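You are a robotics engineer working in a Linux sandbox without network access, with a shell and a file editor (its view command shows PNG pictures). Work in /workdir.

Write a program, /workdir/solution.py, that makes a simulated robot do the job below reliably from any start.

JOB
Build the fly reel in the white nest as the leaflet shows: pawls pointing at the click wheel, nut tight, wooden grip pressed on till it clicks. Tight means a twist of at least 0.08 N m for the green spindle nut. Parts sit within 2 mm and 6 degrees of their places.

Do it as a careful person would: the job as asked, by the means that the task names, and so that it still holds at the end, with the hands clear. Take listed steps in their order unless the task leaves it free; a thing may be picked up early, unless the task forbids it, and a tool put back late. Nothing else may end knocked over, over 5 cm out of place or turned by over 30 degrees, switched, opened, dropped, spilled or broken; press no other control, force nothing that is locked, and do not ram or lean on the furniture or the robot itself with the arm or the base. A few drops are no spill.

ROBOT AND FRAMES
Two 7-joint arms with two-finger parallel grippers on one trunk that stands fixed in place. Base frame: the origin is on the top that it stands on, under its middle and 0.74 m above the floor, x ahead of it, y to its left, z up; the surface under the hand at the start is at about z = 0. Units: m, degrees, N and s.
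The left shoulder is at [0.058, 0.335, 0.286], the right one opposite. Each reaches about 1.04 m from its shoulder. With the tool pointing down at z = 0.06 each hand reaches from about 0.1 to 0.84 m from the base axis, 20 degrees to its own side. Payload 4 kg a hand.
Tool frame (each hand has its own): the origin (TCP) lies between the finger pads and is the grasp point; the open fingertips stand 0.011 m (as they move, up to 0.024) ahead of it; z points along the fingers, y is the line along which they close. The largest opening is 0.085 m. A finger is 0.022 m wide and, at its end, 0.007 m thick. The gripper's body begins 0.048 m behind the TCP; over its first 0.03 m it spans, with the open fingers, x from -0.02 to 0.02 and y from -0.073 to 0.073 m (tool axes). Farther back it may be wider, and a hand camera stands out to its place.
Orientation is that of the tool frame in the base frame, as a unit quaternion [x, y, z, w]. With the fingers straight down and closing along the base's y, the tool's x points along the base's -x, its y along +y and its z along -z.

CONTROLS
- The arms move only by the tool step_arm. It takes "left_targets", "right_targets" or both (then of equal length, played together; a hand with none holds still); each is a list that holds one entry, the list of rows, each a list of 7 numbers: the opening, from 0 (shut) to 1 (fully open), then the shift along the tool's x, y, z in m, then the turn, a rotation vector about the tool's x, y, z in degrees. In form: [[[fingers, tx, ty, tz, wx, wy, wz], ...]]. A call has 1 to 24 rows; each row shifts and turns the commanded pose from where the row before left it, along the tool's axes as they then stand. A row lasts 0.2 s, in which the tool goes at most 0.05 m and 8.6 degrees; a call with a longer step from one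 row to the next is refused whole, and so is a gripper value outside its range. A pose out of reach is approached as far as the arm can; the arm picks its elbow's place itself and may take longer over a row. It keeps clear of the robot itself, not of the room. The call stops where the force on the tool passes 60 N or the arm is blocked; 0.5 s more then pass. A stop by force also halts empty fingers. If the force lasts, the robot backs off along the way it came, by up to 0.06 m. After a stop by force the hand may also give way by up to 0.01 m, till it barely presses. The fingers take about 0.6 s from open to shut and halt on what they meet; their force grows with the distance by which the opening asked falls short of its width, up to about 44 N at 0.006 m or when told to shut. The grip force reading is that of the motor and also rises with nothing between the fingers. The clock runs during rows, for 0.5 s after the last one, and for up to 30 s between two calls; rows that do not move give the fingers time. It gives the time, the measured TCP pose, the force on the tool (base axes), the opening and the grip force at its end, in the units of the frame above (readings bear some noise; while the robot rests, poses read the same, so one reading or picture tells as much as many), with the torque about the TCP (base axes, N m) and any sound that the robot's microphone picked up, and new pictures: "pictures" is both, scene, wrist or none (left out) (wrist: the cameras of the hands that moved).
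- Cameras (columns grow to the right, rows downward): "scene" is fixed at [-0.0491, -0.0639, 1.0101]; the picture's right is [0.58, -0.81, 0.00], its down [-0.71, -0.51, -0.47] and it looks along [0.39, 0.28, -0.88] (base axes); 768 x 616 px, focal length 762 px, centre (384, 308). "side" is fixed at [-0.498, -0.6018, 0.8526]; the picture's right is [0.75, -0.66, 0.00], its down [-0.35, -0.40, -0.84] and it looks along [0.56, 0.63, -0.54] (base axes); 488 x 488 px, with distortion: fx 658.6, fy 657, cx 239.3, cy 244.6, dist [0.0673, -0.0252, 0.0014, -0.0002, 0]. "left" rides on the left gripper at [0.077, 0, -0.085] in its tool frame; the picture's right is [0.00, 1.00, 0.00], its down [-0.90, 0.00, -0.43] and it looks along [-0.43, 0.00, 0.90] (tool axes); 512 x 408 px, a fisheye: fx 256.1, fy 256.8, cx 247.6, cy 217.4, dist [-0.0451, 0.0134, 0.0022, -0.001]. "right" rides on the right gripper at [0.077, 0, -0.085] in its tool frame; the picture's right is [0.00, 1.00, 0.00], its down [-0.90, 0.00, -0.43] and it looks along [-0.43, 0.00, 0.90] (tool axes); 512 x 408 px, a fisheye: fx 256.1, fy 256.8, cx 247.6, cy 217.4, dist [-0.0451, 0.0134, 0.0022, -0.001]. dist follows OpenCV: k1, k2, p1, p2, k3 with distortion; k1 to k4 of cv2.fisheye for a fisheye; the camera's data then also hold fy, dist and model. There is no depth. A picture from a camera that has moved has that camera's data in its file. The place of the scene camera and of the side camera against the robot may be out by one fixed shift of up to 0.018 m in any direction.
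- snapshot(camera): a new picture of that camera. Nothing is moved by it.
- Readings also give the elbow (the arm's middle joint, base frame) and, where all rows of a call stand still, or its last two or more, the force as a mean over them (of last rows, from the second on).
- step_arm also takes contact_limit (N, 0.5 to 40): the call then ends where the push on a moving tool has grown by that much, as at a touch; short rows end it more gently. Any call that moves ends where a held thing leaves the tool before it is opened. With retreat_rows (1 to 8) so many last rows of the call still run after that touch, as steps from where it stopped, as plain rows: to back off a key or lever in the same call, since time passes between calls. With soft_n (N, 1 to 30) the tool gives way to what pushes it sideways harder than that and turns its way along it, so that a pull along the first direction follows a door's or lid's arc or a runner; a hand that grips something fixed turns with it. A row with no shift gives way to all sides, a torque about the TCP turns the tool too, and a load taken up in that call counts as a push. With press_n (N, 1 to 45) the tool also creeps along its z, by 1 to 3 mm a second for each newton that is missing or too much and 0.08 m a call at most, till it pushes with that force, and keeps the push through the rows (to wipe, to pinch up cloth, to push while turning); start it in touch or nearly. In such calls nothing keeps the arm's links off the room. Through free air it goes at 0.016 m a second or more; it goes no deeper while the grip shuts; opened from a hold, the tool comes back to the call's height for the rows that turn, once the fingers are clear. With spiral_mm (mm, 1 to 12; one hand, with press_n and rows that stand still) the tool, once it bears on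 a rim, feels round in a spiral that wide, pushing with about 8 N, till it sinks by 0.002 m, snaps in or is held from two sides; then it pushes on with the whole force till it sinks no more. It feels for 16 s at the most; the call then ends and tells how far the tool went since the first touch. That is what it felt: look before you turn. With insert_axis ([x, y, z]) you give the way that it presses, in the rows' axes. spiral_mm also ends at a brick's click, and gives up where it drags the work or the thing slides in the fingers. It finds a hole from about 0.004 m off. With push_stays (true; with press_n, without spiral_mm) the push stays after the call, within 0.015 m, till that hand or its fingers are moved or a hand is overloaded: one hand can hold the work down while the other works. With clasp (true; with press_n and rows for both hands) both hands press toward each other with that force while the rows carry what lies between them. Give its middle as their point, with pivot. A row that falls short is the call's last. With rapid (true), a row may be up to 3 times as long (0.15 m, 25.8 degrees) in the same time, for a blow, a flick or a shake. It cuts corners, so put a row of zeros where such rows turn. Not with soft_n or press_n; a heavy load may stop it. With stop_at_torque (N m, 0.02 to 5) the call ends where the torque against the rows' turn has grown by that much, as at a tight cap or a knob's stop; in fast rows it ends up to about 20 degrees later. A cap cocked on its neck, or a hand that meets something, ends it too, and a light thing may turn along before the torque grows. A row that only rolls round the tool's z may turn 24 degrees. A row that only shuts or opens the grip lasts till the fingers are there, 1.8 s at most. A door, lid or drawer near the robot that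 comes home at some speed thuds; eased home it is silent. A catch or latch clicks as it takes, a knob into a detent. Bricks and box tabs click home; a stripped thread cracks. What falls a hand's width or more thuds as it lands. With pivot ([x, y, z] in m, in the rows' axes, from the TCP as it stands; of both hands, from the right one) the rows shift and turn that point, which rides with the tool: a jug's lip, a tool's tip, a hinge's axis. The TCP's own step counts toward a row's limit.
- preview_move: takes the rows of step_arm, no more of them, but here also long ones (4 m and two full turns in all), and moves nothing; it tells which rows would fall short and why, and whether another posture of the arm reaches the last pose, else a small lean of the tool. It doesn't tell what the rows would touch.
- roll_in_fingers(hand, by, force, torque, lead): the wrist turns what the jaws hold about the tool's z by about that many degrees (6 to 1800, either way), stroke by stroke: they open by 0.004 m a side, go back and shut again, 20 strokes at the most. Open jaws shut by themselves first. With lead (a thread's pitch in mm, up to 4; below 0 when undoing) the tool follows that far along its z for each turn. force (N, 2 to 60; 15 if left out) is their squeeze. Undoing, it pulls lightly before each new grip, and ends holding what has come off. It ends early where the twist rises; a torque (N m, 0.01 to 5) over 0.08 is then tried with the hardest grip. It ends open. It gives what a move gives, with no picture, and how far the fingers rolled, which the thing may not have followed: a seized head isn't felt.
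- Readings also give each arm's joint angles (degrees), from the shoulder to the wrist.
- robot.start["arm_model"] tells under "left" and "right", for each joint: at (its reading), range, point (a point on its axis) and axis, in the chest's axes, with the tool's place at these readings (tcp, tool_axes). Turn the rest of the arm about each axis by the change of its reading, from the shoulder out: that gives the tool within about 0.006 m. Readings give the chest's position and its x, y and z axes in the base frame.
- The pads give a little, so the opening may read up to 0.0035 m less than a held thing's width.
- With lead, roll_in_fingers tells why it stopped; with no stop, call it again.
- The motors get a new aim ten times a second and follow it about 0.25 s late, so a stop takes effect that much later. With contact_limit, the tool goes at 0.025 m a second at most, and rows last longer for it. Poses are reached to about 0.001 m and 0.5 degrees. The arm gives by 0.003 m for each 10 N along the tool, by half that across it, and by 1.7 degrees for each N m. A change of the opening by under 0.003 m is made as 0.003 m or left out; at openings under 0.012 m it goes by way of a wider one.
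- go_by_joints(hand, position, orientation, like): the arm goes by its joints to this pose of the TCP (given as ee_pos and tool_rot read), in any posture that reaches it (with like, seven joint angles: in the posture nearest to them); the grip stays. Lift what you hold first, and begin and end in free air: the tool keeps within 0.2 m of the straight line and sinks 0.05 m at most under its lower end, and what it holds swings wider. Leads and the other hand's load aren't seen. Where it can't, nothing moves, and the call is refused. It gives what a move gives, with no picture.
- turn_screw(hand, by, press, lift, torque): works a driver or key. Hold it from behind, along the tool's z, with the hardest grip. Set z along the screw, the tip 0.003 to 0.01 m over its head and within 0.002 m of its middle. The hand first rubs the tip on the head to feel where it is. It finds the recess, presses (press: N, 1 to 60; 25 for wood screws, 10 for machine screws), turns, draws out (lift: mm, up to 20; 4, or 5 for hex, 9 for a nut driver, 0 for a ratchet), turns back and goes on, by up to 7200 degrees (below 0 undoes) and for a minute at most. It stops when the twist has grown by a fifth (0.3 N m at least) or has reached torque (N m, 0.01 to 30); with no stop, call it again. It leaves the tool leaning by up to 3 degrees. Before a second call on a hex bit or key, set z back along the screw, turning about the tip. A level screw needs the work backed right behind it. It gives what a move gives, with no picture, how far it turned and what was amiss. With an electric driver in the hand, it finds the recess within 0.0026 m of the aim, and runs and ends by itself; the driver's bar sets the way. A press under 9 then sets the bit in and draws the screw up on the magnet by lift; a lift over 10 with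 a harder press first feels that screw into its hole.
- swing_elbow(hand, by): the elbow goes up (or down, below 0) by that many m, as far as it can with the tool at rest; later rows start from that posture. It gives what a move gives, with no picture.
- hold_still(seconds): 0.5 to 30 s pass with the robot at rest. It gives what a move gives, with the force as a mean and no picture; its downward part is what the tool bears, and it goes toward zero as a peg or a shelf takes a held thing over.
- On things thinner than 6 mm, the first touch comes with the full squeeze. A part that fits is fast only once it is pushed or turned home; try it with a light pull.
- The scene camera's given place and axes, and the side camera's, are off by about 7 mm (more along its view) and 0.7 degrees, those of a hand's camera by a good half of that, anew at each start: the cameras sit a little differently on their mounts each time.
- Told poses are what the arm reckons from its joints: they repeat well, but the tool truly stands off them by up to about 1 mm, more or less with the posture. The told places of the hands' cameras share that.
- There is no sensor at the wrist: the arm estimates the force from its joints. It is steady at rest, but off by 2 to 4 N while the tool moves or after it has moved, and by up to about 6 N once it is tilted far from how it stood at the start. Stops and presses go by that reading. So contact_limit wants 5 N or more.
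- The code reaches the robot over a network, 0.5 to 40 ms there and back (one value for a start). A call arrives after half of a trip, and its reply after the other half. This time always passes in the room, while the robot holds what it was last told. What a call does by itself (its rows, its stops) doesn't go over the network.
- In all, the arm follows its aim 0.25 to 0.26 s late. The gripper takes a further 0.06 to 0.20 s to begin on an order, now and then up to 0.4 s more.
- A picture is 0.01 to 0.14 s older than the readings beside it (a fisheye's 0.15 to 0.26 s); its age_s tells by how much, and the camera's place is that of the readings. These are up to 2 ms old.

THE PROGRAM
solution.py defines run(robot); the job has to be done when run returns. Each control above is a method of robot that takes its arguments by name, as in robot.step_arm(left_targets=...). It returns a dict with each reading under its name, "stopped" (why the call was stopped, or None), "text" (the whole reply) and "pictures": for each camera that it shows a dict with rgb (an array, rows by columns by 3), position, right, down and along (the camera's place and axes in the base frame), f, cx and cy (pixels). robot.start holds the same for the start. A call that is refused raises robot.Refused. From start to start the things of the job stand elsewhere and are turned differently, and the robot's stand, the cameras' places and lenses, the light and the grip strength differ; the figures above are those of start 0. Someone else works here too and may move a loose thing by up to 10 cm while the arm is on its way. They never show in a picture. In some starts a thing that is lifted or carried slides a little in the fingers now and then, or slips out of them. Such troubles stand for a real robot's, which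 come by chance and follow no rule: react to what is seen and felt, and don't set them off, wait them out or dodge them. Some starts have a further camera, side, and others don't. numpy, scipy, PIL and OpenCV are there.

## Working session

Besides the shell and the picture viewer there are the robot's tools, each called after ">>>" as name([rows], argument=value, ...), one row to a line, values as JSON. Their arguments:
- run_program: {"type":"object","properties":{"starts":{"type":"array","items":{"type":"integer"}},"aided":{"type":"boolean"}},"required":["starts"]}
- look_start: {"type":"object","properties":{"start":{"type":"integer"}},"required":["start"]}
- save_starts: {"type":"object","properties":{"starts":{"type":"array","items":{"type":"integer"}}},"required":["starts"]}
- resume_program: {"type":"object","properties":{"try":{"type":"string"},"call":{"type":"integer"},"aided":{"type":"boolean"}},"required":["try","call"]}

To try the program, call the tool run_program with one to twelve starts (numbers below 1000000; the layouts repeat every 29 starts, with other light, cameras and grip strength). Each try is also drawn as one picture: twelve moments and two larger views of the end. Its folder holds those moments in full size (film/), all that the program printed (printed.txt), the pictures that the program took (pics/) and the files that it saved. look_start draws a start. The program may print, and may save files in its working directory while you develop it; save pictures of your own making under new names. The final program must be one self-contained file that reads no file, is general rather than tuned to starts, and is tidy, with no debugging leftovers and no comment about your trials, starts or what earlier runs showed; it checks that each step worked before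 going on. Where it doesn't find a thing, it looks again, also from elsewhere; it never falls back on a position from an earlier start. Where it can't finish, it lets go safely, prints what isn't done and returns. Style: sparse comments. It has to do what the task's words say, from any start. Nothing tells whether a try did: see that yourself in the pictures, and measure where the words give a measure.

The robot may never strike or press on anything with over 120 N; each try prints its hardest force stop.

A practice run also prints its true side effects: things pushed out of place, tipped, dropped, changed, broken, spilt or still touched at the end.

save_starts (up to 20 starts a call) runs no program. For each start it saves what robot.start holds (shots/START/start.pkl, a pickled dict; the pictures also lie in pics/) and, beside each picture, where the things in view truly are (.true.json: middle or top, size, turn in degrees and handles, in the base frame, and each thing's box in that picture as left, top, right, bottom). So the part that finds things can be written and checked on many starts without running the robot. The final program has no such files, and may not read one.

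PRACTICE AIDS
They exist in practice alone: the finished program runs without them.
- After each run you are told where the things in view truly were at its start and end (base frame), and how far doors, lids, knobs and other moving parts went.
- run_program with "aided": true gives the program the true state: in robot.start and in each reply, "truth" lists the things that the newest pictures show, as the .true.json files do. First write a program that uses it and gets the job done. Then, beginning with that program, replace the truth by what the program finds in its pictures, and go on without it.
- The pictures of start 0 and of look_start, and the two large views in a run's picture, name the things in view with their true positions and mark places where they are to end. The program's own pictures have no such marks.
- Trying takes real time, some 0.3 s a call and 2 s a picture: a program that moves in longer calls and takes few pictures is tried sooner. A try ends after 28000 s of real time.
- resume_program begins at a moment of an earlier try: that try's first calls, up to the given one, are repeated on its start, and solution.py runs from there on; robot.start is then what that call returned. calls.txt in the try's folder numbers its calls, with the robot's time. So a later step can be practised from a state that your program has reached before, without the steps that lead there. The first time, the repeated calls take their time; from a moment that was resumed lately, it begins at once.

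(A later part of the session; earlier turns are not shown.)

>>> run_program(starts=[58,59,60,61,62,63,64,65], aided=true)

```text
start 58: the program ran to its end; ended at 869 s after 373 calls; force stops 0; side effects: none; picture: runs/045_start58/film.png
truly, at the start (base frame, m): fly reel frame middle [0.329, 0.415, 0.031], turned -99.0 degrees; bronze click wheel middle [0.344, 0.135, 0.004], turned 94.0 degrees; red pawl middle [0.257, 0.149, 0.004], turned -44.0 degrees; pawl spring middle [0.421, 0.249, 0.004], turned 34.0 degrees; small spool bearing middle [0.218, 0.479, 0.004], turned 149.0 degrees; red pawl middle [0.152, -0.003, 0.004], turned 71.0 degrees; pawl spring middle [0.051, 0.146, 0.004], turned -67.0 degrees; small spool bearing middle [0.162, 0.37, 0.004], turned -4.0 degrees; brass bearing spacer middle [0.399, 0.149, 0.007], turned -148.0 degrees; fly reel spool middle [0.403, 0.02, 0.02], turned 77.0 degrees; green spindle nut middle [0.186, 0.21, 0.007], turned -108.0 degrees; wooden grip middle [0.119, 0.198, 0.007], turned 143.0 degrees; knurled rotor nut middle [0.372, -0.081, 0.007], turned -84.0 degrees; rusty bearing middle [0.303, -0.088, 0.006], turned -84.0 degrees; winged drag nut middle [0.427, -0.125, 0.01], turned -84.0 degrees; bearing retainer middle [0.359, -0.142, 0.005], turned -84.0 degrees
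truly, at the end (base frame, m): fly reel frame middle [0.303, 0.259, 0.037], turned -83.0 degrees; bronze click wheel middle [0.295, 0.259, 0.015], turned 115.0 degrees; red pawl middle [0.298, 0.238, 0.014], turned -84.0 degrees; pawl spring middle [0.295, 0.29, 0.014], turned 96.0 degrees; small spool bearing middle [0.296, 0.259, 0.045], turned 111.0 degrees; red pawl middle [0.293, 0.279, 0.014], turned 98.0 degrees; pawl spring middle [0.295, 0.227, 0.014], turned -83.0 degrees; small spool bearing middle [0.295, 0.259, 0.023], turned -28.0 degrees; brass bearing spacer middle [0.295, 0.259, 0.034], turned -127.0 degrees; fly reel spool middle [0.295, 0.259, 0.041], turned -83.0 degrees; green spindle nut middle [0.295, 0.259, 0.066], turned -118.0 degrees; wooden grip middle [0.3, 0.221, 0.062], turned 126.0 degrees; care kit leaflet middle [0.448, 0.838, 0.133], turned -84.0 degrees; care kit case middle [0.196, 0.766, 0.012], turned -84.0 degrees; pink swab carton middle [0.007, 0.789, 0.031], turned -84.0 degrees; orange wax stick middle [0.061, 0.949, 0.028], turned -84.0 degrees
The pawl once more: it does not point the right way.
The pawl once more: the fingers met something.
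The pawl once more: it had to be moved first.
The spring once more: it lay elsewhere.
The bearing once more: it had to be moved first.
The bearing once more: the fingers met something.
The bearing once more: it had to be moved first.
The fly reel is built.
The verdict: 11 seen; frame z 0.037 tilt 0 odd: []

start 59: the program ran to its end; ended at 856 s after 349 calls; force stops 0; side effects: none; picture: runs/045_start59/film.png
truly, at the start (base frame, m): fly reel frame middle [0.269, 0.369, 0.031], turned 71.0 degrees; bronze click wheel middle [0.222, 0.174, 0.004], turned -87.0 degrees; red pawl middle [0.32, -0.036, 0.004], turned -95.0 degrees; pawl spring middle [0.206, 0.108, 0.004], turned -128.0 degrees; small spool bearing middle [0.161, 0.282, 0.004], turned -158.0 degrees; red pawl middle [0.289, -0.09, 0.004], turned 51.0 degrees; pawl spring middle [0.093, -0.018, 0.004], turned -69.0 degrees; small spool bearing middle [0.386, 0.307, 0.004], turned 20.0 degrees; brass bearing spacer middle [0.074, 0.068, 0.007], turned -4.0 degrees; fly reel spool middle [0.412, -0.021, 0.02], turned -14.0 degrees; green spindle nut middle [0.166, 0.179, 0.007], turned -112.0 degrees; wooden grip middle [0.261, 0.031, 0.007], turned -175.0 degrees; fly reel leaflet middle [0.613, 0.218, 0.133], turned -92.0 degrees; care kit case middle [0.327, 0.679, 0.012], turned -94.0 degrees; care kit leaflet middle [0.588, 0.707, 0.133], turned -94.0 degrees; knurled rotor nut middle [0.358, -0.185, 0.007], turned -94.0 degrees
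truly, at the end (base frame, m): fly reel frame middle [0.348, 0.162, 0.037], turned -93.0 degrees; bronze click wheel middle [0.34, 0.162, 0.015], turned -90.0 degrees; red pawl middle [0.339, 0.141, 0.014], turned -91.0 degrees; pawl spring middle [0.334, 0.132, 0.014], turned -93.0 degrees; small spool bearing middle [0.34, 0.162, 0.045], turned 167.0 degrees; red pawl middle [0.341, 0.183, 0.014], turned 87.0 degrees; pawl spring middle [0.345, 0.193, 0.014], turned 86.0 degrees; small spool bearing middle [0.34, 0.162, 0.023], turned -16.0 degrees; brass bearing spacer middle [0.34, 0.162, 0.034], turned 53.0 degrees; fly reel spool middle [0.34, 0.162, 0.041], turned -94.0 degrees; green spindle nut middle [0.34, 0.162, 0.066], turned -132.0 degrees; wooden grip middle [0.337, 0.124, 0.061], turned 177.0 degrees; gear brush middle [0.154, 0.867, 0.045], turned -94.0 degrees; orange wax stick middle [0.225, 0.883, 0.028], turned -94.0 degrees; pink swab carton middle [0.145, 0.733, 0.031], turned -94.0 degrees; yellow grease jar middle [0.15, 0.808, 0.021], turned -94.0 degrees
The spring once more: it had to be moved first.
The bearing once more: it slid in the fingers.
The bearing once more: it slid in the fingers.
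The bearing once more: it slid in the fingers.
The fly reel is built.
The verdict: 11 seen; frame z 0.037 tilt 0 odd: []

start 60: the program ran to its end; ended at 759 s after 293 calls; force stops 0; side effects: none; picture: runs/045_start60/film.png
truly, at the start (base frame, m): fly reel frame middle [0.31, 0.289, 0.031], turned 3.0 degrees; bronze click wheel middle [0.219, 0.065, 0.004], turned -128.0 degrees; red pawl middle [0.168, -0.001, 0.004], turned -35.0 degrees; pawl spring middle [0.219, 0.196, 0.004], turned -3.0 degrees; small spool bearing middle [0.269, -0.06, 0.004], turned 60.0 degrees; red pawl middle [0.19, -0.083, 0.004], turned -58.0 degrees; pawl spring middle [0.087, 0.042, 0.004], turned -175.0 degrees; small spool bearing middle [0.201, 0.142, 0.004], turned 52.0 degrees; brass bearing spacer middle [0.45, 0.272, 0.007], turned -21.0 degrees; fly reel spool middle [0.424, -0.068, 0.02], turned 67.0 degrees; green spindle nut middle [0.139, 0.084, 0.007], turned -92.0 degrees; wooden grip middle [0.266, 0.038, 0.007], turned -30.0 degrees; care kit leaflet middle [0.62, 0.618, 0.133], turned -95.0 degrees; care kit case middle [0.358, 0.598, 0.012], turned -95.0 degrees; fly reel leaflet middle [0.627, 0.055, 0.133], turned -95.0 degrees; knurled rotor nut middle [0.362, -0.266, 0.007], turned -95.0 degrees
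truly, at the end (base frame, m): fly reel frame middle [0.362, 0.081, 0.037], turned -95.0 degrees; bronze click wheel middle [0.354, 0.081, 0.015], turned -89.0 degrees; red pawl middle [0.355, 0.102, 0.014], turned 85.0 degrees; pawl spring middle [0.347, 0.05, 0.014], turned -95.0 degrees; small spool bearing middle [0.354, 0.082, 0.023], turned 85.0 degrees; red pawl middle [0.352, 0.061, 0.014], turned -96.0 degrees; pawl spring middle [0.36, 0.112, 0.014], turned 84.0 degrees; small spool bearing middle [0.354, 0.082, 0.045], turned 32.0 degrees; brass bearing spacer middle [0.354, 0.081, 0.034], turned -56.0 degrees; fly reel spool middle [0.354, 0.081, 0.041], turned -94.0 degrees; green spindle nut middle [0.354, 0.081, 0.066], turned -111.0 degrees; wooden grip middle [0.351, 0.043, 0.061], turned -54.0 degrees; white oiler middle [0.171, 0.59, 0.04], turned -95.0 degrees; surf reel spool middle [0.323, -0.564, 0.025], turned -95.0 degrees; bearing tube middle [0.166, 0.537, 0.029], turned -95.0 degrees; scrap tray middle [0.199, -0.555, 0.011], turned -95.0 degrees
The spring once more: it had to be moved first.
The fly reel is built.
The verdict: 11 seen; frame z 0.037 tilt 0 odd: []

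start 61: the program ran to its end; ended at 1075 s after 382 calls; force stops 0; side effects: none; picture: runs/045_start61/film.png
truly, at the start (base frame, m): fly reel frame middle [0.181, 0.563, 0.031], turned 41.0 degrees; bronze click wheel middle [0.144, 0.227, 0.004], turned -19.0 degrees; red pawl middle [0.199, 0.253, 0.004], turned -175.0 degrees; pawl spring middle [0.191, 0.161, 0.004], turned 2.0 degrees; small spool bearing middle [0.193, 0.442, 0.004], turned 96.0 degrees; red pawl middle [0.266, 0.184, 0.004], turned 23.0 degrees; pawl spring middle [0.308, 0.067, 0.004], turned -15.0 degrees; small spool bearing middle [0.382, 0.496, 0.004], turned -10.0 degrees; brass bearing spacer middle [0.424, 0.375, 0.007], turned -150.0 degrees; fly reel spool middle [0.382, 0.2, 0.02], turned 13.0 degrees; green spindle nut middle [0.309, 0.476, 0.007], turned -96.0 degrees; wooden grip middle [0.162, 0.273, 0.007], turned 84.0 degrees; fly reel leaflet middle [0.575, 0.358, 0.133], turned -87.0 degrees; knurled rotor nut middle [0.358, 0.002, 0.007], turned -87.0 degrees; winged drag nut middle [0.411, -0.045, 0.01], turned -87.0 degrees; bearing retainer middle [0.341, -0.059, 0.005], turned -87.0 degrees
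truly, at the end (base frame, m): fly reel frame middle [0.31, 0.346, 0.037], turned -87.0 degrees; bronze click wheel middle [0.302, 0.346, 0.015], turned -1.0 degrees; red pawl middle [0.304, 0.325, 0.014], turned -89.0 degrees; pawl spring middle [0.3, 0.314, 0.014], turned -87.0 degrees; small spool bearing middle [0.302, 0.346, 0.045], turned 54.0 degrees; red pawl middle [0.301, 0.367, 0.014], turned 94.0 degrees; pawl spring middle [0.304, 0.377, 0.014], turned 92.0 degrees; small spool bearing middle [0.302, 0.346, 0.023], turned -38.0 degrees; brass bearing spacer middle [0.302, 0.346, 0.034], turned -147.0 degrees; fly reel spool middle [0.302, 0.345, 0.041], turned -87.0 degrees; green spindle nut middle [0.302, 0.346, 0.066], turned -124.0 degrees; wooden grip middle [0.304, 0.307, 0.062], turned 89.0 degrees; care kit case middle [0.231, 0.857, 0.012], turned -87.0 degrees; care kit leaflet middle [0.488, 0.915, 0.133], turned -87.0 degrees
The click wheel once more: it had to be moved first.
The spring once more: it slipped out of the fingers.
The bearing once more: it had to be moved first.
The spool once more: it slipped out of the fingers.
The fly reel is built.
The verdict: 11 seen; frame z 0.037 tilt 0 odd: []

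start 62: the program ran to its end; ended at 736 s after 298 calls; force stops 0; side effects: none; picture: runs/045_start62/film.png
truly, at the start (base frame, m): fly reel frame middle [0.395, 0.183, 0.031], turned 80.0 degrees; bronze click wheel middle [0.217, 0.014, 0.004], turned -87.0 degrees; red pawl middle [0.182, -0.021, 0.004], turned -22.0 degrees; pawl spring middle [0.196, 0.062, 0.004], turned -87.0 degrees; small spool bearing middle [0.178, 0.12, 0.004], turned 54.0 degrees; red pawl middle [0.071, 0.036, 0.004], turned -65.0 degrees; pawl spring middle [0.207, -0.084, 0.004], turned 21.0 degrees; small spool bearing middle [0.329, 0.299, 0.004], turned 53.0 degrees; brass bearing spacer middle [0.227, 0.235, 0.007], turned 46.0 degrees; fly reel spool middle [0.346, -0.113, 0.02], turned -139.0 degrees; green spindle nut middle [0.232, 0.154, 0.007], turned 69.0 degrees; wooden grip middle [0.146, 0.016, 0.007], turned -154.0 degrees; fly reel leaflet middle [0.594, 0.027, 0.133], turned -97.0 degrees; knurled rotor nut middle [0.321, -0.288, 0.007], turned -97.0 degrees; winged drag nut middle [0.365, -0.343, 0.01], turned -97.0 degrees; rusty bearing middle [0.252, -0.279, 0.006], turned -97.0 degrees
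truly, at the end (base frame, m): fly reel frame middle [0.331, 0.059, 0.037], turned -97.0 degrees; bronze click wheel middle [0.323, 0.06, 0.016], turned -64.0 degrees; red pawl middle [0.326, 0.081, 0.014], turned 84.0 degrees; pawl spring middle [0.315, 0.03, 0.014], turned -97.0 degrees; small spool bearing middle [0.323, 0.06, 0.023], turned 34.0 degrees; red pawl middle [0.321, 0.039, 0.014], turned -96.0 degrees; pawl spring middle [0.33, 0.091, 0.014], turned 83.0 degrees; small spool bearing middle [0.323, 0.06, 0.045], turned 32.0 degrees; brass bearing spacer middle [0.323, 0.06, 0.034], turned 40.0 degrees; fly reel spool middle [0.323, 0.06, 0.041], turned -96.0 degrees; green spindle nut middle [0.323, 0.06, 0.066], turned 50.0 degrees; wooden grip middle [0.319, 0.022, 0.061], turned 135.0 degrees; surf reel spool middle [0.276, -0.584, 0.025], turned -97.0 degrees; white oiler middle [0.153, 0.573, 0.04], turned -97.0 degrees; scrap tray middle [0.151, -0.573, 0.011], turned -97.0 degrees; care kit case middle [0.339, 0.576, 0.012], turned -97.0 degrees
The pawl once more: it had to be moved first.
The grip once more: it had to be moved first.
The fly reel is built.
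The verdict: 11 seen; frame z 0.037 tilt 0 odd: []

start 63: the program ran to its end; ended at 1052 s after 401 calls; force stops 0; side effects: none; picture: runs/045_start63/film.png
truly, at the start (base frame, m): fly reel frame middle [0.237, 0.342, 0.031], turned 34.0 degrees; bronze click wheel middle [0.222, -0.038, 0.004], turned -108.0 degrees; red pawl middle [0.373, -0.02, 0.004], turned 49.0 degrees; pawl spring middle [0.107, 0.094, 0.004], turned 84.0 degrees; small spool bearing middle [0.205, 0.223, 0.004], turned 109.0 degrees; red pawl middle [0.269, -0.113, 0.004], turned -103.0 degrees; pawl spring middle [0.109, 0.2, 0.004], turned 95.0 degrees; small spool bearing middle [0.041, 0.144, 0.004], turned -167.0 degrees; brass bearing spacer middle [0.199, 0.082, 0.007], turned -25.0 degrees; fly reel spool middle [0.362, -0.116, 0.02], turned -108.0 degrees; green spindle nut middle [0.267, 0.222, 0.007], turned -83.0 degrees; wooden grip middle [0.438, 0.104, 0.007], turned 25.0 degrees; care kit leaflet middle [0.48, 0.683, 0.133], turned -86.0 degrees; fly reel leaflet middle [0.579, 0.061, 0.133], turned -86.0 degrees; care kit case middle [0.225, 0.621, 0.012], turned -86.0 degrees; knurled rotor nut middle [0.368, -0.231, 0.007], turned -86.0 degrees
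truly, at the end (base frame, m): fly reel frame middle [0.313, 0.111, 0.037], turned -86.0 degrees; bronze click wheel middle [0.305, 0.111, 0.015], turned -73.0 degrees; red pawl middle [0.303, 0.132, 0.014], turned 95.0 degrees; pawl spring middle [0.306, 0.142, 0.014], turned 94.0 degrees; small spool bearing middle [0.305, 0.111, 0.023], turned 100.0 degrees; red pawl middle [0.306, 0.09, 0.014], turned -84.0 degrees; pawl spring middle [0.303, 0.08, 0.014], turned -87.0 degrees; small spool bearing middle [0.305, 0.111, 0.045], turned 152.0 degrees; brass bearing spacer middle [0.304, 0.111, 0.034], turned -35.0 degrees; fly reel spool middle [0.305, 0.111, 0.041], turned -89.0 degrees; green spindle nut middle [0.305, 0.111, 0.066], turned -91.0 degrees; wooden grip middle [0.306, 0.073, 0.062], turned 46.0 degrees; orange wax stick middle [0.096, 0.81, 0.028], turned -86.0 degrees; gear brush middle [0.028, 0.785, 0.045], turned -86.0 degrees; green cleaner flask middle [0.024, 0.841, 0.04], turned -86.0 degrees; care kit leaflet middle [0.48, 0.683, 0.133], turned -86.0 degrees
The frame once more: it slipped out of the fingers.
The click wheel once more: it was not where it had been seen.
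The spool once more: it slipped out of the fingers.
The grip once more: it had to be moved first.
The grip once more: it was not where it had been seen.
The fly reel is built.
The verdict: 11 seen; frame z 0.037 tilt 0 odd: [('wooden grip', np.float64(1.9), 0, 0)]

start 64: the program ran to its end; ended at 804 s after 308 calls; force stops 0; side effects: none; picture: runs/045_start64/film.png
truly, at the start (base frame, m): fly reel frame middle [0.434, 0.241, 0.031], turned 169.0 degrees; bronze click wheel middle [0.238, 0.081, 0.004], turned -158.0 degrees; red pawl middle [0.176, -0.047, 0.004], turned 148.0 degrees; pawl spring middle [0.106, 0.184, 0.004], turned 42.0 degrees; small spool bearing middle [0.268, 0.235, 0.004], turned -120.0 degrees; red pawl middle [0.107, -0.155, 0.004], turned -14.0 degrees; pawl spring middle [0.324, -0.028, 0.004], turned 76.0 degrees; small spool bearing middle [0.155, 0.128, 0.004], turned 10.0 degrees; brass bearing spacer middle [0.458, -0.037, 0.007], turned 96.0 degrees; fly reel spool middle [0.344, -0.123, 0.02], turned -34.0 degrees; green spindle nut middle [0.126, 0.078, 0.007], turned -169.0 degrees; wooden grip middle [0.242, 0.158, 0.007], turned 13.0 degrees; fly reel leaflet middle [0.614, 0.054, 0.133], turned -94.0 degrees; knurled rotor nut middle [0.357, -0.274, 0.007], turned -94.0 degrees; rusty bearing middle [0.287, -0.269, 0.006], turned -94.0 degrees; winged drag nut middle [0.403, -0.327, 0.01], turned -94.0 degrees
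truly, at the end (base frame, m): fly reel frame middle [0.349, 0.073, 0.037], turned -94.0 degrees; bronze click wheel middle [0.341, 0.074, 0.016], turned -177.0 degrees; red pawl middle [0.342, 0.095, 0.014], turned 87.0 degrees; pawl spring middle [0.335, 0.044, 0.014], turned -94.0 degrees; small spool bearing middle [0.341, 0.074, 0.023], turned -139.0 degrees; red pawl middle [0.339, 0.053, 0.014], turned -95.0 degrees; pawl spring middle [0.347, 0.105, 0.014], turned 86.0 degrees; small spool bearing middle [0.341, 0.074, 0.045], turned -9.0 degrees; brass bearing spacer middle [0.341, 0.074, 0.034], turned 122.0 degrees; fly reel spool middle [0.341, 0.074, 0.041], turned -94.0 degrees; green spindle nut middle [0.341, 0.074, 0.066], turned 171.0 degrees; wooden grip middle [0.338, 0.036, 0.061], turned -52.0 degrees; gear brush middle [0.161, 0.78, 0.045], turned -94.0 degrees; orange wax stick middle [0.232, 0.795, 0.028], turned -94.0 degrees; green cleaner flask middle [0.165, 0.836, 0.04], turned -94.0 degrees; surf reel spool middle [0.325, -0.572, 0.025], turned -94.0 degrees
The frame once more: it was not where it had been seen.
The fly reel is built.
The verdict: 11 seen; frame z 0.037 tilt 0 odd: []

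start 65: the program ran to its end; ended at 697 s after 284 calls; force stops 0; side effects: none; picture: runs/045_start65/film.png
truly, at the start (base frame, m): fly reel frame middle [0.32, 0.416, 0.031], turned -124.0 degrees; bronze click wheel middle [0.227, 0.087, 0.004], turned -159.0 degrees; red pawl middle [0.113, -0.016, 0.004], turned 95.0 degrees; pawl spring middle [0.449, 0.144, 0.004], turned 163.0 degrees; small spool bearing middle [0.231, 0.218, 0.004], turned 13.0 degrees; red pawl middle [0.108, -0.064, 0.004], turned -150.0 degrees; pawl spring middle [0.216, 0.01, 0.004], turned -59.0 degrees; small spool bearing middle [0.137, 0.298, 0.004], turned 24.0 degrees; brass bearing spacer middle [0.181, 0.248, 0.007], turned 70.0 degrees; fly reel spool middle [0.401, -0.042, 0.02], turned 15.0 degrees; green spindle nut middle [0.449, 0.207, 0.007], turned -84.0 degrees; wooden grip middle [0.276, 0.085, 0.007], turned 175.0 degrees; knurled rotor nut middle [0.372, -0.151, 0.007], turned -90.0 degrees; rusty bearing middle [0.302, -0.151, 0.006], turned -90.0 degrees; winged drag nut middle [0.422, -0.201, 0.01], turned -90.0 degrees; fly reel leaflet middle [0.606, 0.194, 0.133], turned -90.0 degrees
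truly, at the end (base frame, m): fly reel frame middle [0.34, 0.194, 0.037], turned -90.0 degrees; bronze click wheel middle [0.332, 0.194, 0.016], turned -129.0 degrees; red pawl middle [0.332, 0.214, 0.014], turned 90.0 degrees; pawl spring middle [0.328, 0.163, 0.014], turned -89.0 degrees; small spool bearing middle [0.332, 0.194, 0.023], turned 0.0 degrees; red pawl middle [0.332, 0.173, 0.014], turned -89.0 degrees; pawl spring middle [0.336, 0.224, 0.014], turned 91.0 degrees; small spool bearing middle [0.137, 0.298, 0.004], turned 24.0 degrees; brass bearing spacer middle [0.332, 0.194, 0.034], turned 55.0 degrees; fly reel spool middle [0.401, -0.042, 0.02], turned 15.0 degrees; green spindle nut middle [0.449, 0.207, 0.007], turned -84.0 degrees; wooden grip middle [0.276, 0.085, 0.007], turned 175.0 degrees; orange wax stick middle [0.171, 0.906, 0.028], turned -90.0 degrees; gear brush middle [0.101, 0.886, 0.045], turned -90.0 degrees; pink swab carton middle [0.102, 0.752, 0.031], turned -90.0 degrees; yellow grease jar middle [0.102, 0.827, 0.021], turned -90.0 degrees
The pawl once more: it was not where it had been seen.
The pawl once more: it lay elsewhere.
The pawl once more: it had to be moved first.
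The pawl once more: it lay elsewhere.
The bearing once more: it was not where it had been seen.
Not done: the bearing lies out of reach. Still to fit: bearing, spool, nut, grip
The verdict: 11 seen; frame z 0.037 tilt 0 odd: [('small spool bearing', np.float64(221.8), 0, 0), ('fly reel spool', np.float64(246.8), 105.0, 0), ('green spindle nut', np.float64(131.7), 0, 0), ('wooden grip', np.float64(105.3), 0, 86)]
```

```bash
cd /workdir && ls && wc -l src/*.py && cat runs/045_start65/log.txt | head -150
```

```text
cal1.py
camlib.py
devlib.py
dv.py
ed.py
exp.py
feas.py
geo1.py
kv.py
mk.sh
nests.json
nests.py
pics
runs
shots
solution.py
spool_views.pkl
src
src_v1
src_v2
src_v3
src_v4
st.py
start0
t.py
tl.py
v
z.py
  427 src/a_core.py
  279 src/b_parts.py
  291 src/c_cell.py
  531 src/d_job.py
   38 src/dev_exp.py
   74 src/dev_keep.py
   15 src/dev_survey.py
 1655 total
== state 0 frame call 3
right fix [-0.78  0.6   5.97] [ 0.    0.56 -0.25] nest [0.33 0.19 0.  ] 0.06478345826675991 0.19476971044540015 5
   unwound [-58.0, 27.2, 21.3, 64.1, -9.5, 90.1, -37.9]
left fix [-1.52  1.22 -5.84] [0.13 0.11 0.48] nest [0.33 0.19 0.  ] -0.6305915769112858 0.16813987645039133 5
stock 12 / 12 [('fram', 313, 423, 0, 0.44), ('spoo', 402, -41, 0, 0.87), ('clic', 227, 87, 0, 0.67), ('nut', 450, 208, 0, 0.57), ('bear', 231, 218, 0, 0.97), ('bear', 137, 298, 0, 0.91), ('grip', 276, 85, 0, 0.55), ('spac', 181, 248, 0, 0.76), ('pawl', 113, -13, 0, 0.62), ('pawl', 106, -64, 0, 0.62), ('spri', 200, 2, 0, 0.67), ('spri', 454, 162, 0, 0.63)]
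plan frame left [70. -0.] [104.  -0.] [ 0.   0.  57.2] 8 0.8 [   3.   10.    4.  118.   13.   69. -146.]
  seen [-0.12 -2.1 ] 0.2 0.47
  seen [ 0.23 -0.44] -0.3 0.41
  down [-0.69 -0.17 -0.3 ] False [-2.  -3.9  2.7]
  closed 0.0077 0.36 [-0.04  0.48  0.46] 0.2
  carried 0.0077 0.37 [-0.2 -0.  -0. ] -0.1
  lowered [ 0.21 -0.04  3.06] True [-1.2 -1.6  1.7] 
  placed [0.09 0.09] -0.3 0.46
== state 1 click wheel call 55
plan click wheel left [45. -0.] [74. -0.] [ 0.    0.   25.68] 23 0.1 [  31.   18.    6.  129.   -4.   33. -126.]
  seen [0.86 0.34] 0.0 0.51
  seen [-0.44 -0.44] 0.0 0.4
  down [ 0.01  0.5  -0.38] False [-1.8 -2.  -0.2]
  closed 0.0224 0.34 [-0.07 -0.09  0.13] 0.2
  carried 0.0224 0.5 [ 0.08 -0.05 -0.  ] 0.0
  base [ 0.24 -0.36] 0.0 0.36
  lowered [ 0.22 -0.13  2.65] False [-1.8 -1.9  4.6] 
  base [-0.26 -0.26] -0.16 0.38
  placed [-0.43 -0.49] -0.0 0.58
== state 2 pawl call 68
plan pawl left [-0. 15.] [30. 15.] [ 2.15  1.92 27.52] 16 2.5 [  26.   20.   -0.  129.    0.   31. -100.]
  seen [ 0.44 -0.24] 5.1 0.47
The pawl once more: it was not where it had been seen.
== state 3 pawl call 73
   unwound [-59.0, 27.3, 20.2, 64.0, -9.1, 90.2, -38.1]
stock 10 / 10 [('spoo', 402, -41, 0, 0.84), ('nut', 450, 207, 0, 0.53), ('bear', 231, 218, 0, 0.95), ('bear', 137, 298, 0, 0.87), ('grip', 276, 85, 0, 0.52), ('spac', 181, 248, 0, 0.71), ('pawl', 107, -64, 0, 0.69), ('pawl', 113, -14, 0, 0.69), ('spri', 200, 2, 0, 0.66), ('spri', 454, 162, 0, 0.6)]
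stock 10 / 10 [('spoo', 401, -42, 0, 0.93), ('nut', 450, 207, 0, 0.53), ('bear', 232, 218, 0, 0.98), ('bear', 137, 298, 0, 0.87), ('grip', 276, 85, 0, 0.54), ('spac', 181, 248, 0, 0.75), ('pawl', 107, -64, 0, 0.69), ('pawl', 113, -14, 0, 0.69), ('spri', 200, 2, 0, 0.66), ('spri', 455, 162, 0, 0.63)]
stock 10 / 10 [('spoo', 401, -41, 0, 0.94), ('nut', 450, 207, 0, 0.53), ('bear', 232, 218, 0, 0.98), ('bear', 137, 298, 0, 0.87), ('grip', 275, 85, 0, 0.55), ('spac', 181, 248, 0, 0.75), ('pawl', 107, -64, 0, 0.69), ('pawl', 113, -14, 0, 0.69), ('spri', 200, 2, 0, 0.66), ('spri', 455, 162, 0, 0.63)]
plan pawl right [-20.  15.] [-30.  15.] [-1.92  1.19 27.52] 14 2.0 [ 45.  53. -30.  54.  24.  78. -69.]
  seen [-0.43  0.01] 115.8 0.57
The pawl once more: it lay elsewhere.
== state 4 pawl call 128
plan pawl right [ 3. 15.] [-30.  15.] [ 2.15  1.92 27.52] 16 2.5 [ 34.  28. -40. 126.   5.  31. -95.]
  seen [-0.11  0.1 ] 1.9 0.58
  seen [0.44 0.22] -0.0 0.32
  down [-0.8  -0.12 -0.12] False [-0.8  0.7  1.4]
  closed 0.0161 0.16 [-0.28 -0.18 -0.07] -0.2
  carried 0.0161 0.29 [ 0.05 -0.31  0.  ] -0.0
  lowered [-0.27 -0.23  2.72] True [0.6 1.8 1.9] 
  seen [-0.51 -0.26] 3.4 0.64
The pawl once more: it had to be moved first.
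== state 5 pawl call 140
plan pawl right [61. -0.] [90. -0.] [ 0.   0.  28.2] 12 3.2 [ 27.  48. -32.  92.  11.  48. -87.]
  seen [-0.16  0.44] 3.3 0.68
  seen [-0.23  0.19] -0.7 0.48
  down [-0.44 -0.07 -0.5 ] False [-0.4  1.7  1.5]
  closed 0.0119 0.19 [-0.6  -0.09  0.32] 0.4
  carried 0.0119 0.2 [ 0.2   0.37 -0.  ] 0.0
  base [ 0.07 -0.56] -0.09 0.23
  lowered [0.53 0.24 4.72] True [-1.1  1.7 -0.7] 
   spiral {'stopped': 'stopped in row 3 (right hand): it sank and bears again, or is held from two sides; the commanded pose is now the measured one', 'the right tool went since the first touch': [0.0002, -0.0029, -0.0001]} [-1.1  1.7  1.4]
  base [-0.15 -2.62] 1.05 0.3
  placed [0.77 0.06] 0.6 0.82
== state 6 pawl call 154
plan pawl right [190. -15.] [180. -15.] [-0.   -1.92 27.52] 8 2.6 [ 42.  60. -50.  66.  44.  71.  -0.]
  seen [-1.24 -0.24] -70.2 0.79
The pawl once more: it lay elsewhere.
== state 7 pawl call 158
   unwound [-59.0, 27.1, 19.3, 64.0, -8.5, 90.0, -38.9]
   unwound [58.9, 25.7, 16.5, 66.0, -7.2, 89.3, -38.9]
plan pawl left [195.  -0.] [256.  -0.] [ 0.   0.  28.2] 12 10.4 [ 59.  26.  16.  66.  -7.  89. -39.]
  seen [ 0.02 -0.26] -2.6 0.62
  seen [ 0.03 -0.18] -1.4 0.39
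  down [ 0.27 -0.11 -0.4 ] False [-2.2 -2.4  2.2]
  closed 0.0119 0.17 [-0.63  0.45  0.61] 0.2
  carried 0.0119 0.2 [ 0.15 -0.01  0.  ] 0.0
  base [ 0.08 -0.08] 0.56 0.24
  lowered [-0.07  0.08  0.51] False [-2.5 -2.3  5.9] 
  base [0.24 1.19] -0.66 0.31
  placed [ 0.56 -0.47] 1.3 0.78
== state 8 spring call 178
plan spring left [268.  -0.] [15. -0.] [ 0.   0.  28.7] 11 6.7 [ 30.  22.   0. 128.   0.  30.  75.]
  seen [-0.18  0.22] -1.0 0.58
  seen [-0.08 -0.09] -0.2 0.5
  down [ 0.5   0.19 -0.6 ] False [-0.8 -1.2  1.1]
  closed 0.0109 0.36 [ 0.42 -0.    0.18] -0.3
  carried 0.0109 0.61 [-0.02 -0.23  0.  ] 0.8
  base [ 0.11 -0.72] 0.0 0.38
  lowered [-0.3  -0.23  1.88] False [-0.8 -2.2  5.9] 
  base [-0.95  0.  ] -0.15 0.46
  placed [ 0.25 -0.43] 0.9 0.55
== state 9 spring call 191
plan spring left [46. -0.] [195.  -0.] [ 0.   0.  28.7] 11 5.2 [ 61.  23.  35. 131. -26.  32. -20.]
  seen [ 0.71 -1.01] -0.7 0.63
  seen [-0.19  0.1 ] 0.0 0.5
  down [ 0.5   0.31 -0.5 ] False [-2.  -0.9 -0.3]
  closed 0.0109 0.34 [-0.18 -0.37  0.31] 0.6
  carried 0.0109 0.48 [ 0.2  -0.01  0.  ] 2.3
  base [-0.63  0.83] 0.0 0.34
  lowered [-0.69  0.12  2.21] True [ 0.5 -1.4  1.7] 
  base [0.41 0.33] 0.0 0.38
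  placed [ 0.42 -0.09] 1.1 0.52
== state 10 bearing call 204
plan bearing right [30. -0.] [15. -0.] [ 0.  0. 26.] 16 3.3 [ 24.  34. -50.  63.  25.  93. -63.]
  seen [-1.32  0.94] 0.0 0.89
  seen [ 0.58 -0.42] 0.0 0.99
  down [ 0.25 -0.05 -0.3 ] False [-0.1  0.1  2.4]
  closed 0.0161 0.99 [-0.69 -0.32 -0.18] -0.0
  carried 0.0161 0.96 [ 0.03 -0.   -0.  ] -0.0
  base [ 0.65 -0.31] 0.16 0.38
  lowered [ 0.09 -0.01 40.12] True [-0.1 -0.6  1. ] 
    push 6.5 34.1 [ 0.09 -0.01] [-1.1 -2.9] 16.1 
    push 9.1 32.2 [0.29 0.19] [ 0.2 -0.8] 16.1 
    push 15.6 32.2 [0.29 0.19] [-0.9 -3.6] 16.1 
    push 19.7 30.7 [0.39 0.49] [-0.6 -3.5] 16.1 
    push 1.1 36.7 [-0.69  0.13] [0.  1.5] 10.5 
    push 5.9 35.8 [-0.19  0.33] [-0.9  1.4] 10.5 
    push 11.8 35.7 [-0.29  0.43] [-0.5 -0.2] 10.5 
    push 17.6 35.6 [-0.39  0.33] [-1.1 -0.8] 10.9 
    push 21.7 35.2 [-0.29  0.53] [-1.8 -2.5] 10.9 
    push 26.0 33.3 [-0.39  0.33] [-2.3 -2.8] 11.2 
    push 25.9 29.3 [-0.39  0.63] [-0.4 -2.8] 11.2 
    push 26.9 25.0 [-0.29  0.63] [-0.3 -3.2] 11.2 
    push 26.0 20.6 [-0.19  0.43] [-0.3 -2.4] 10.9 
    push 26.6 17.6 [-0.49  0.73] [-0.8 -3.7] 11.2 
    push 25.3 12.8 [-0.39  0.63] [-1.  -2.2] 10.9 
    push 26.4 8.9 [-0.59  0.73] [-1.1 -4.5] 11.2 
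    push 25.8 5.0 [-0.29  0.83] [-0.7 -2. ] 10.9 
    push 25.9 1.0 [-0.19  0.83] [-0.6 -1.4] 10.9 
    push 31.2 -0.2 [-0.59  0.83] [-1.2 -3.3] 11.2 
    push 37.6 -0.3 [-0.59  1.13] [-2.3 -5.6] 11.5 
  base [-0.55  0.64] -0.56 0.41
  placed [0.08 0.39] 0.0 0.57
== state 11 spacer call 246
plan spacer right [60. -0.] [45. -0.] [ 0.   0.  27.2] 14 0.3 [ 43.  56. -42.  70.  36.  68. -70.]
  seen [0.09 0.23] 0.0 0.59
  seen [0.36 0.11] 0.0 0.55
  down [-0.19 -0.08 -0.3 ] False [0.1 1.7 1.3]
  closed 0.0133 0.46 [0.04 0.06 0.53] 0.0
  carried 0.0133 0.44 [-0.32  0.17  0.  ] 0.0
  base [-0.57 -0.79] 0.26 0.37
  lowered [-0.18  0.33  2.73] False [-0.7  0.7  7.4] 
  base [-1.18 -0.63] 0.25 0.38
  placed [0.2  0.07] 0.0 0.33
== state 12 bearing call 259
plan bearing right [-15.  30.] [-15.  30.] [ 4.   -1.07 27.76] 16 2.2 [ 41.  58. -49.  70.  43.  70. -44.]
  seen [0.13 0.08] 0.0 0.72
The bearing once more: it was not where it had been seen.
== state 13 bearing call 263
stock 4 / 4 [('spoo', 402, -41, 0, 0.88), ('nut', 450, 208, 0, 0.54), ('bear', 350, 193, 10, 0.7), ('grip', 276, 85, 0, 0.55)]
Not done: the bearing lies out of reach. Still to fit: bearing, spool, nut, grip
The verdict: 11 seen; frame z 0.037 tilt 0 odd: [('small spool bearing', np.float64(221.8), 0, 0), ('fly reel spool', np.float64(246.8), 105.0, 0), ('green spindle nut', np.float64(131.7), 0, 0), ('wooden grip', np.float64(105.3), 0, 86)]
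```

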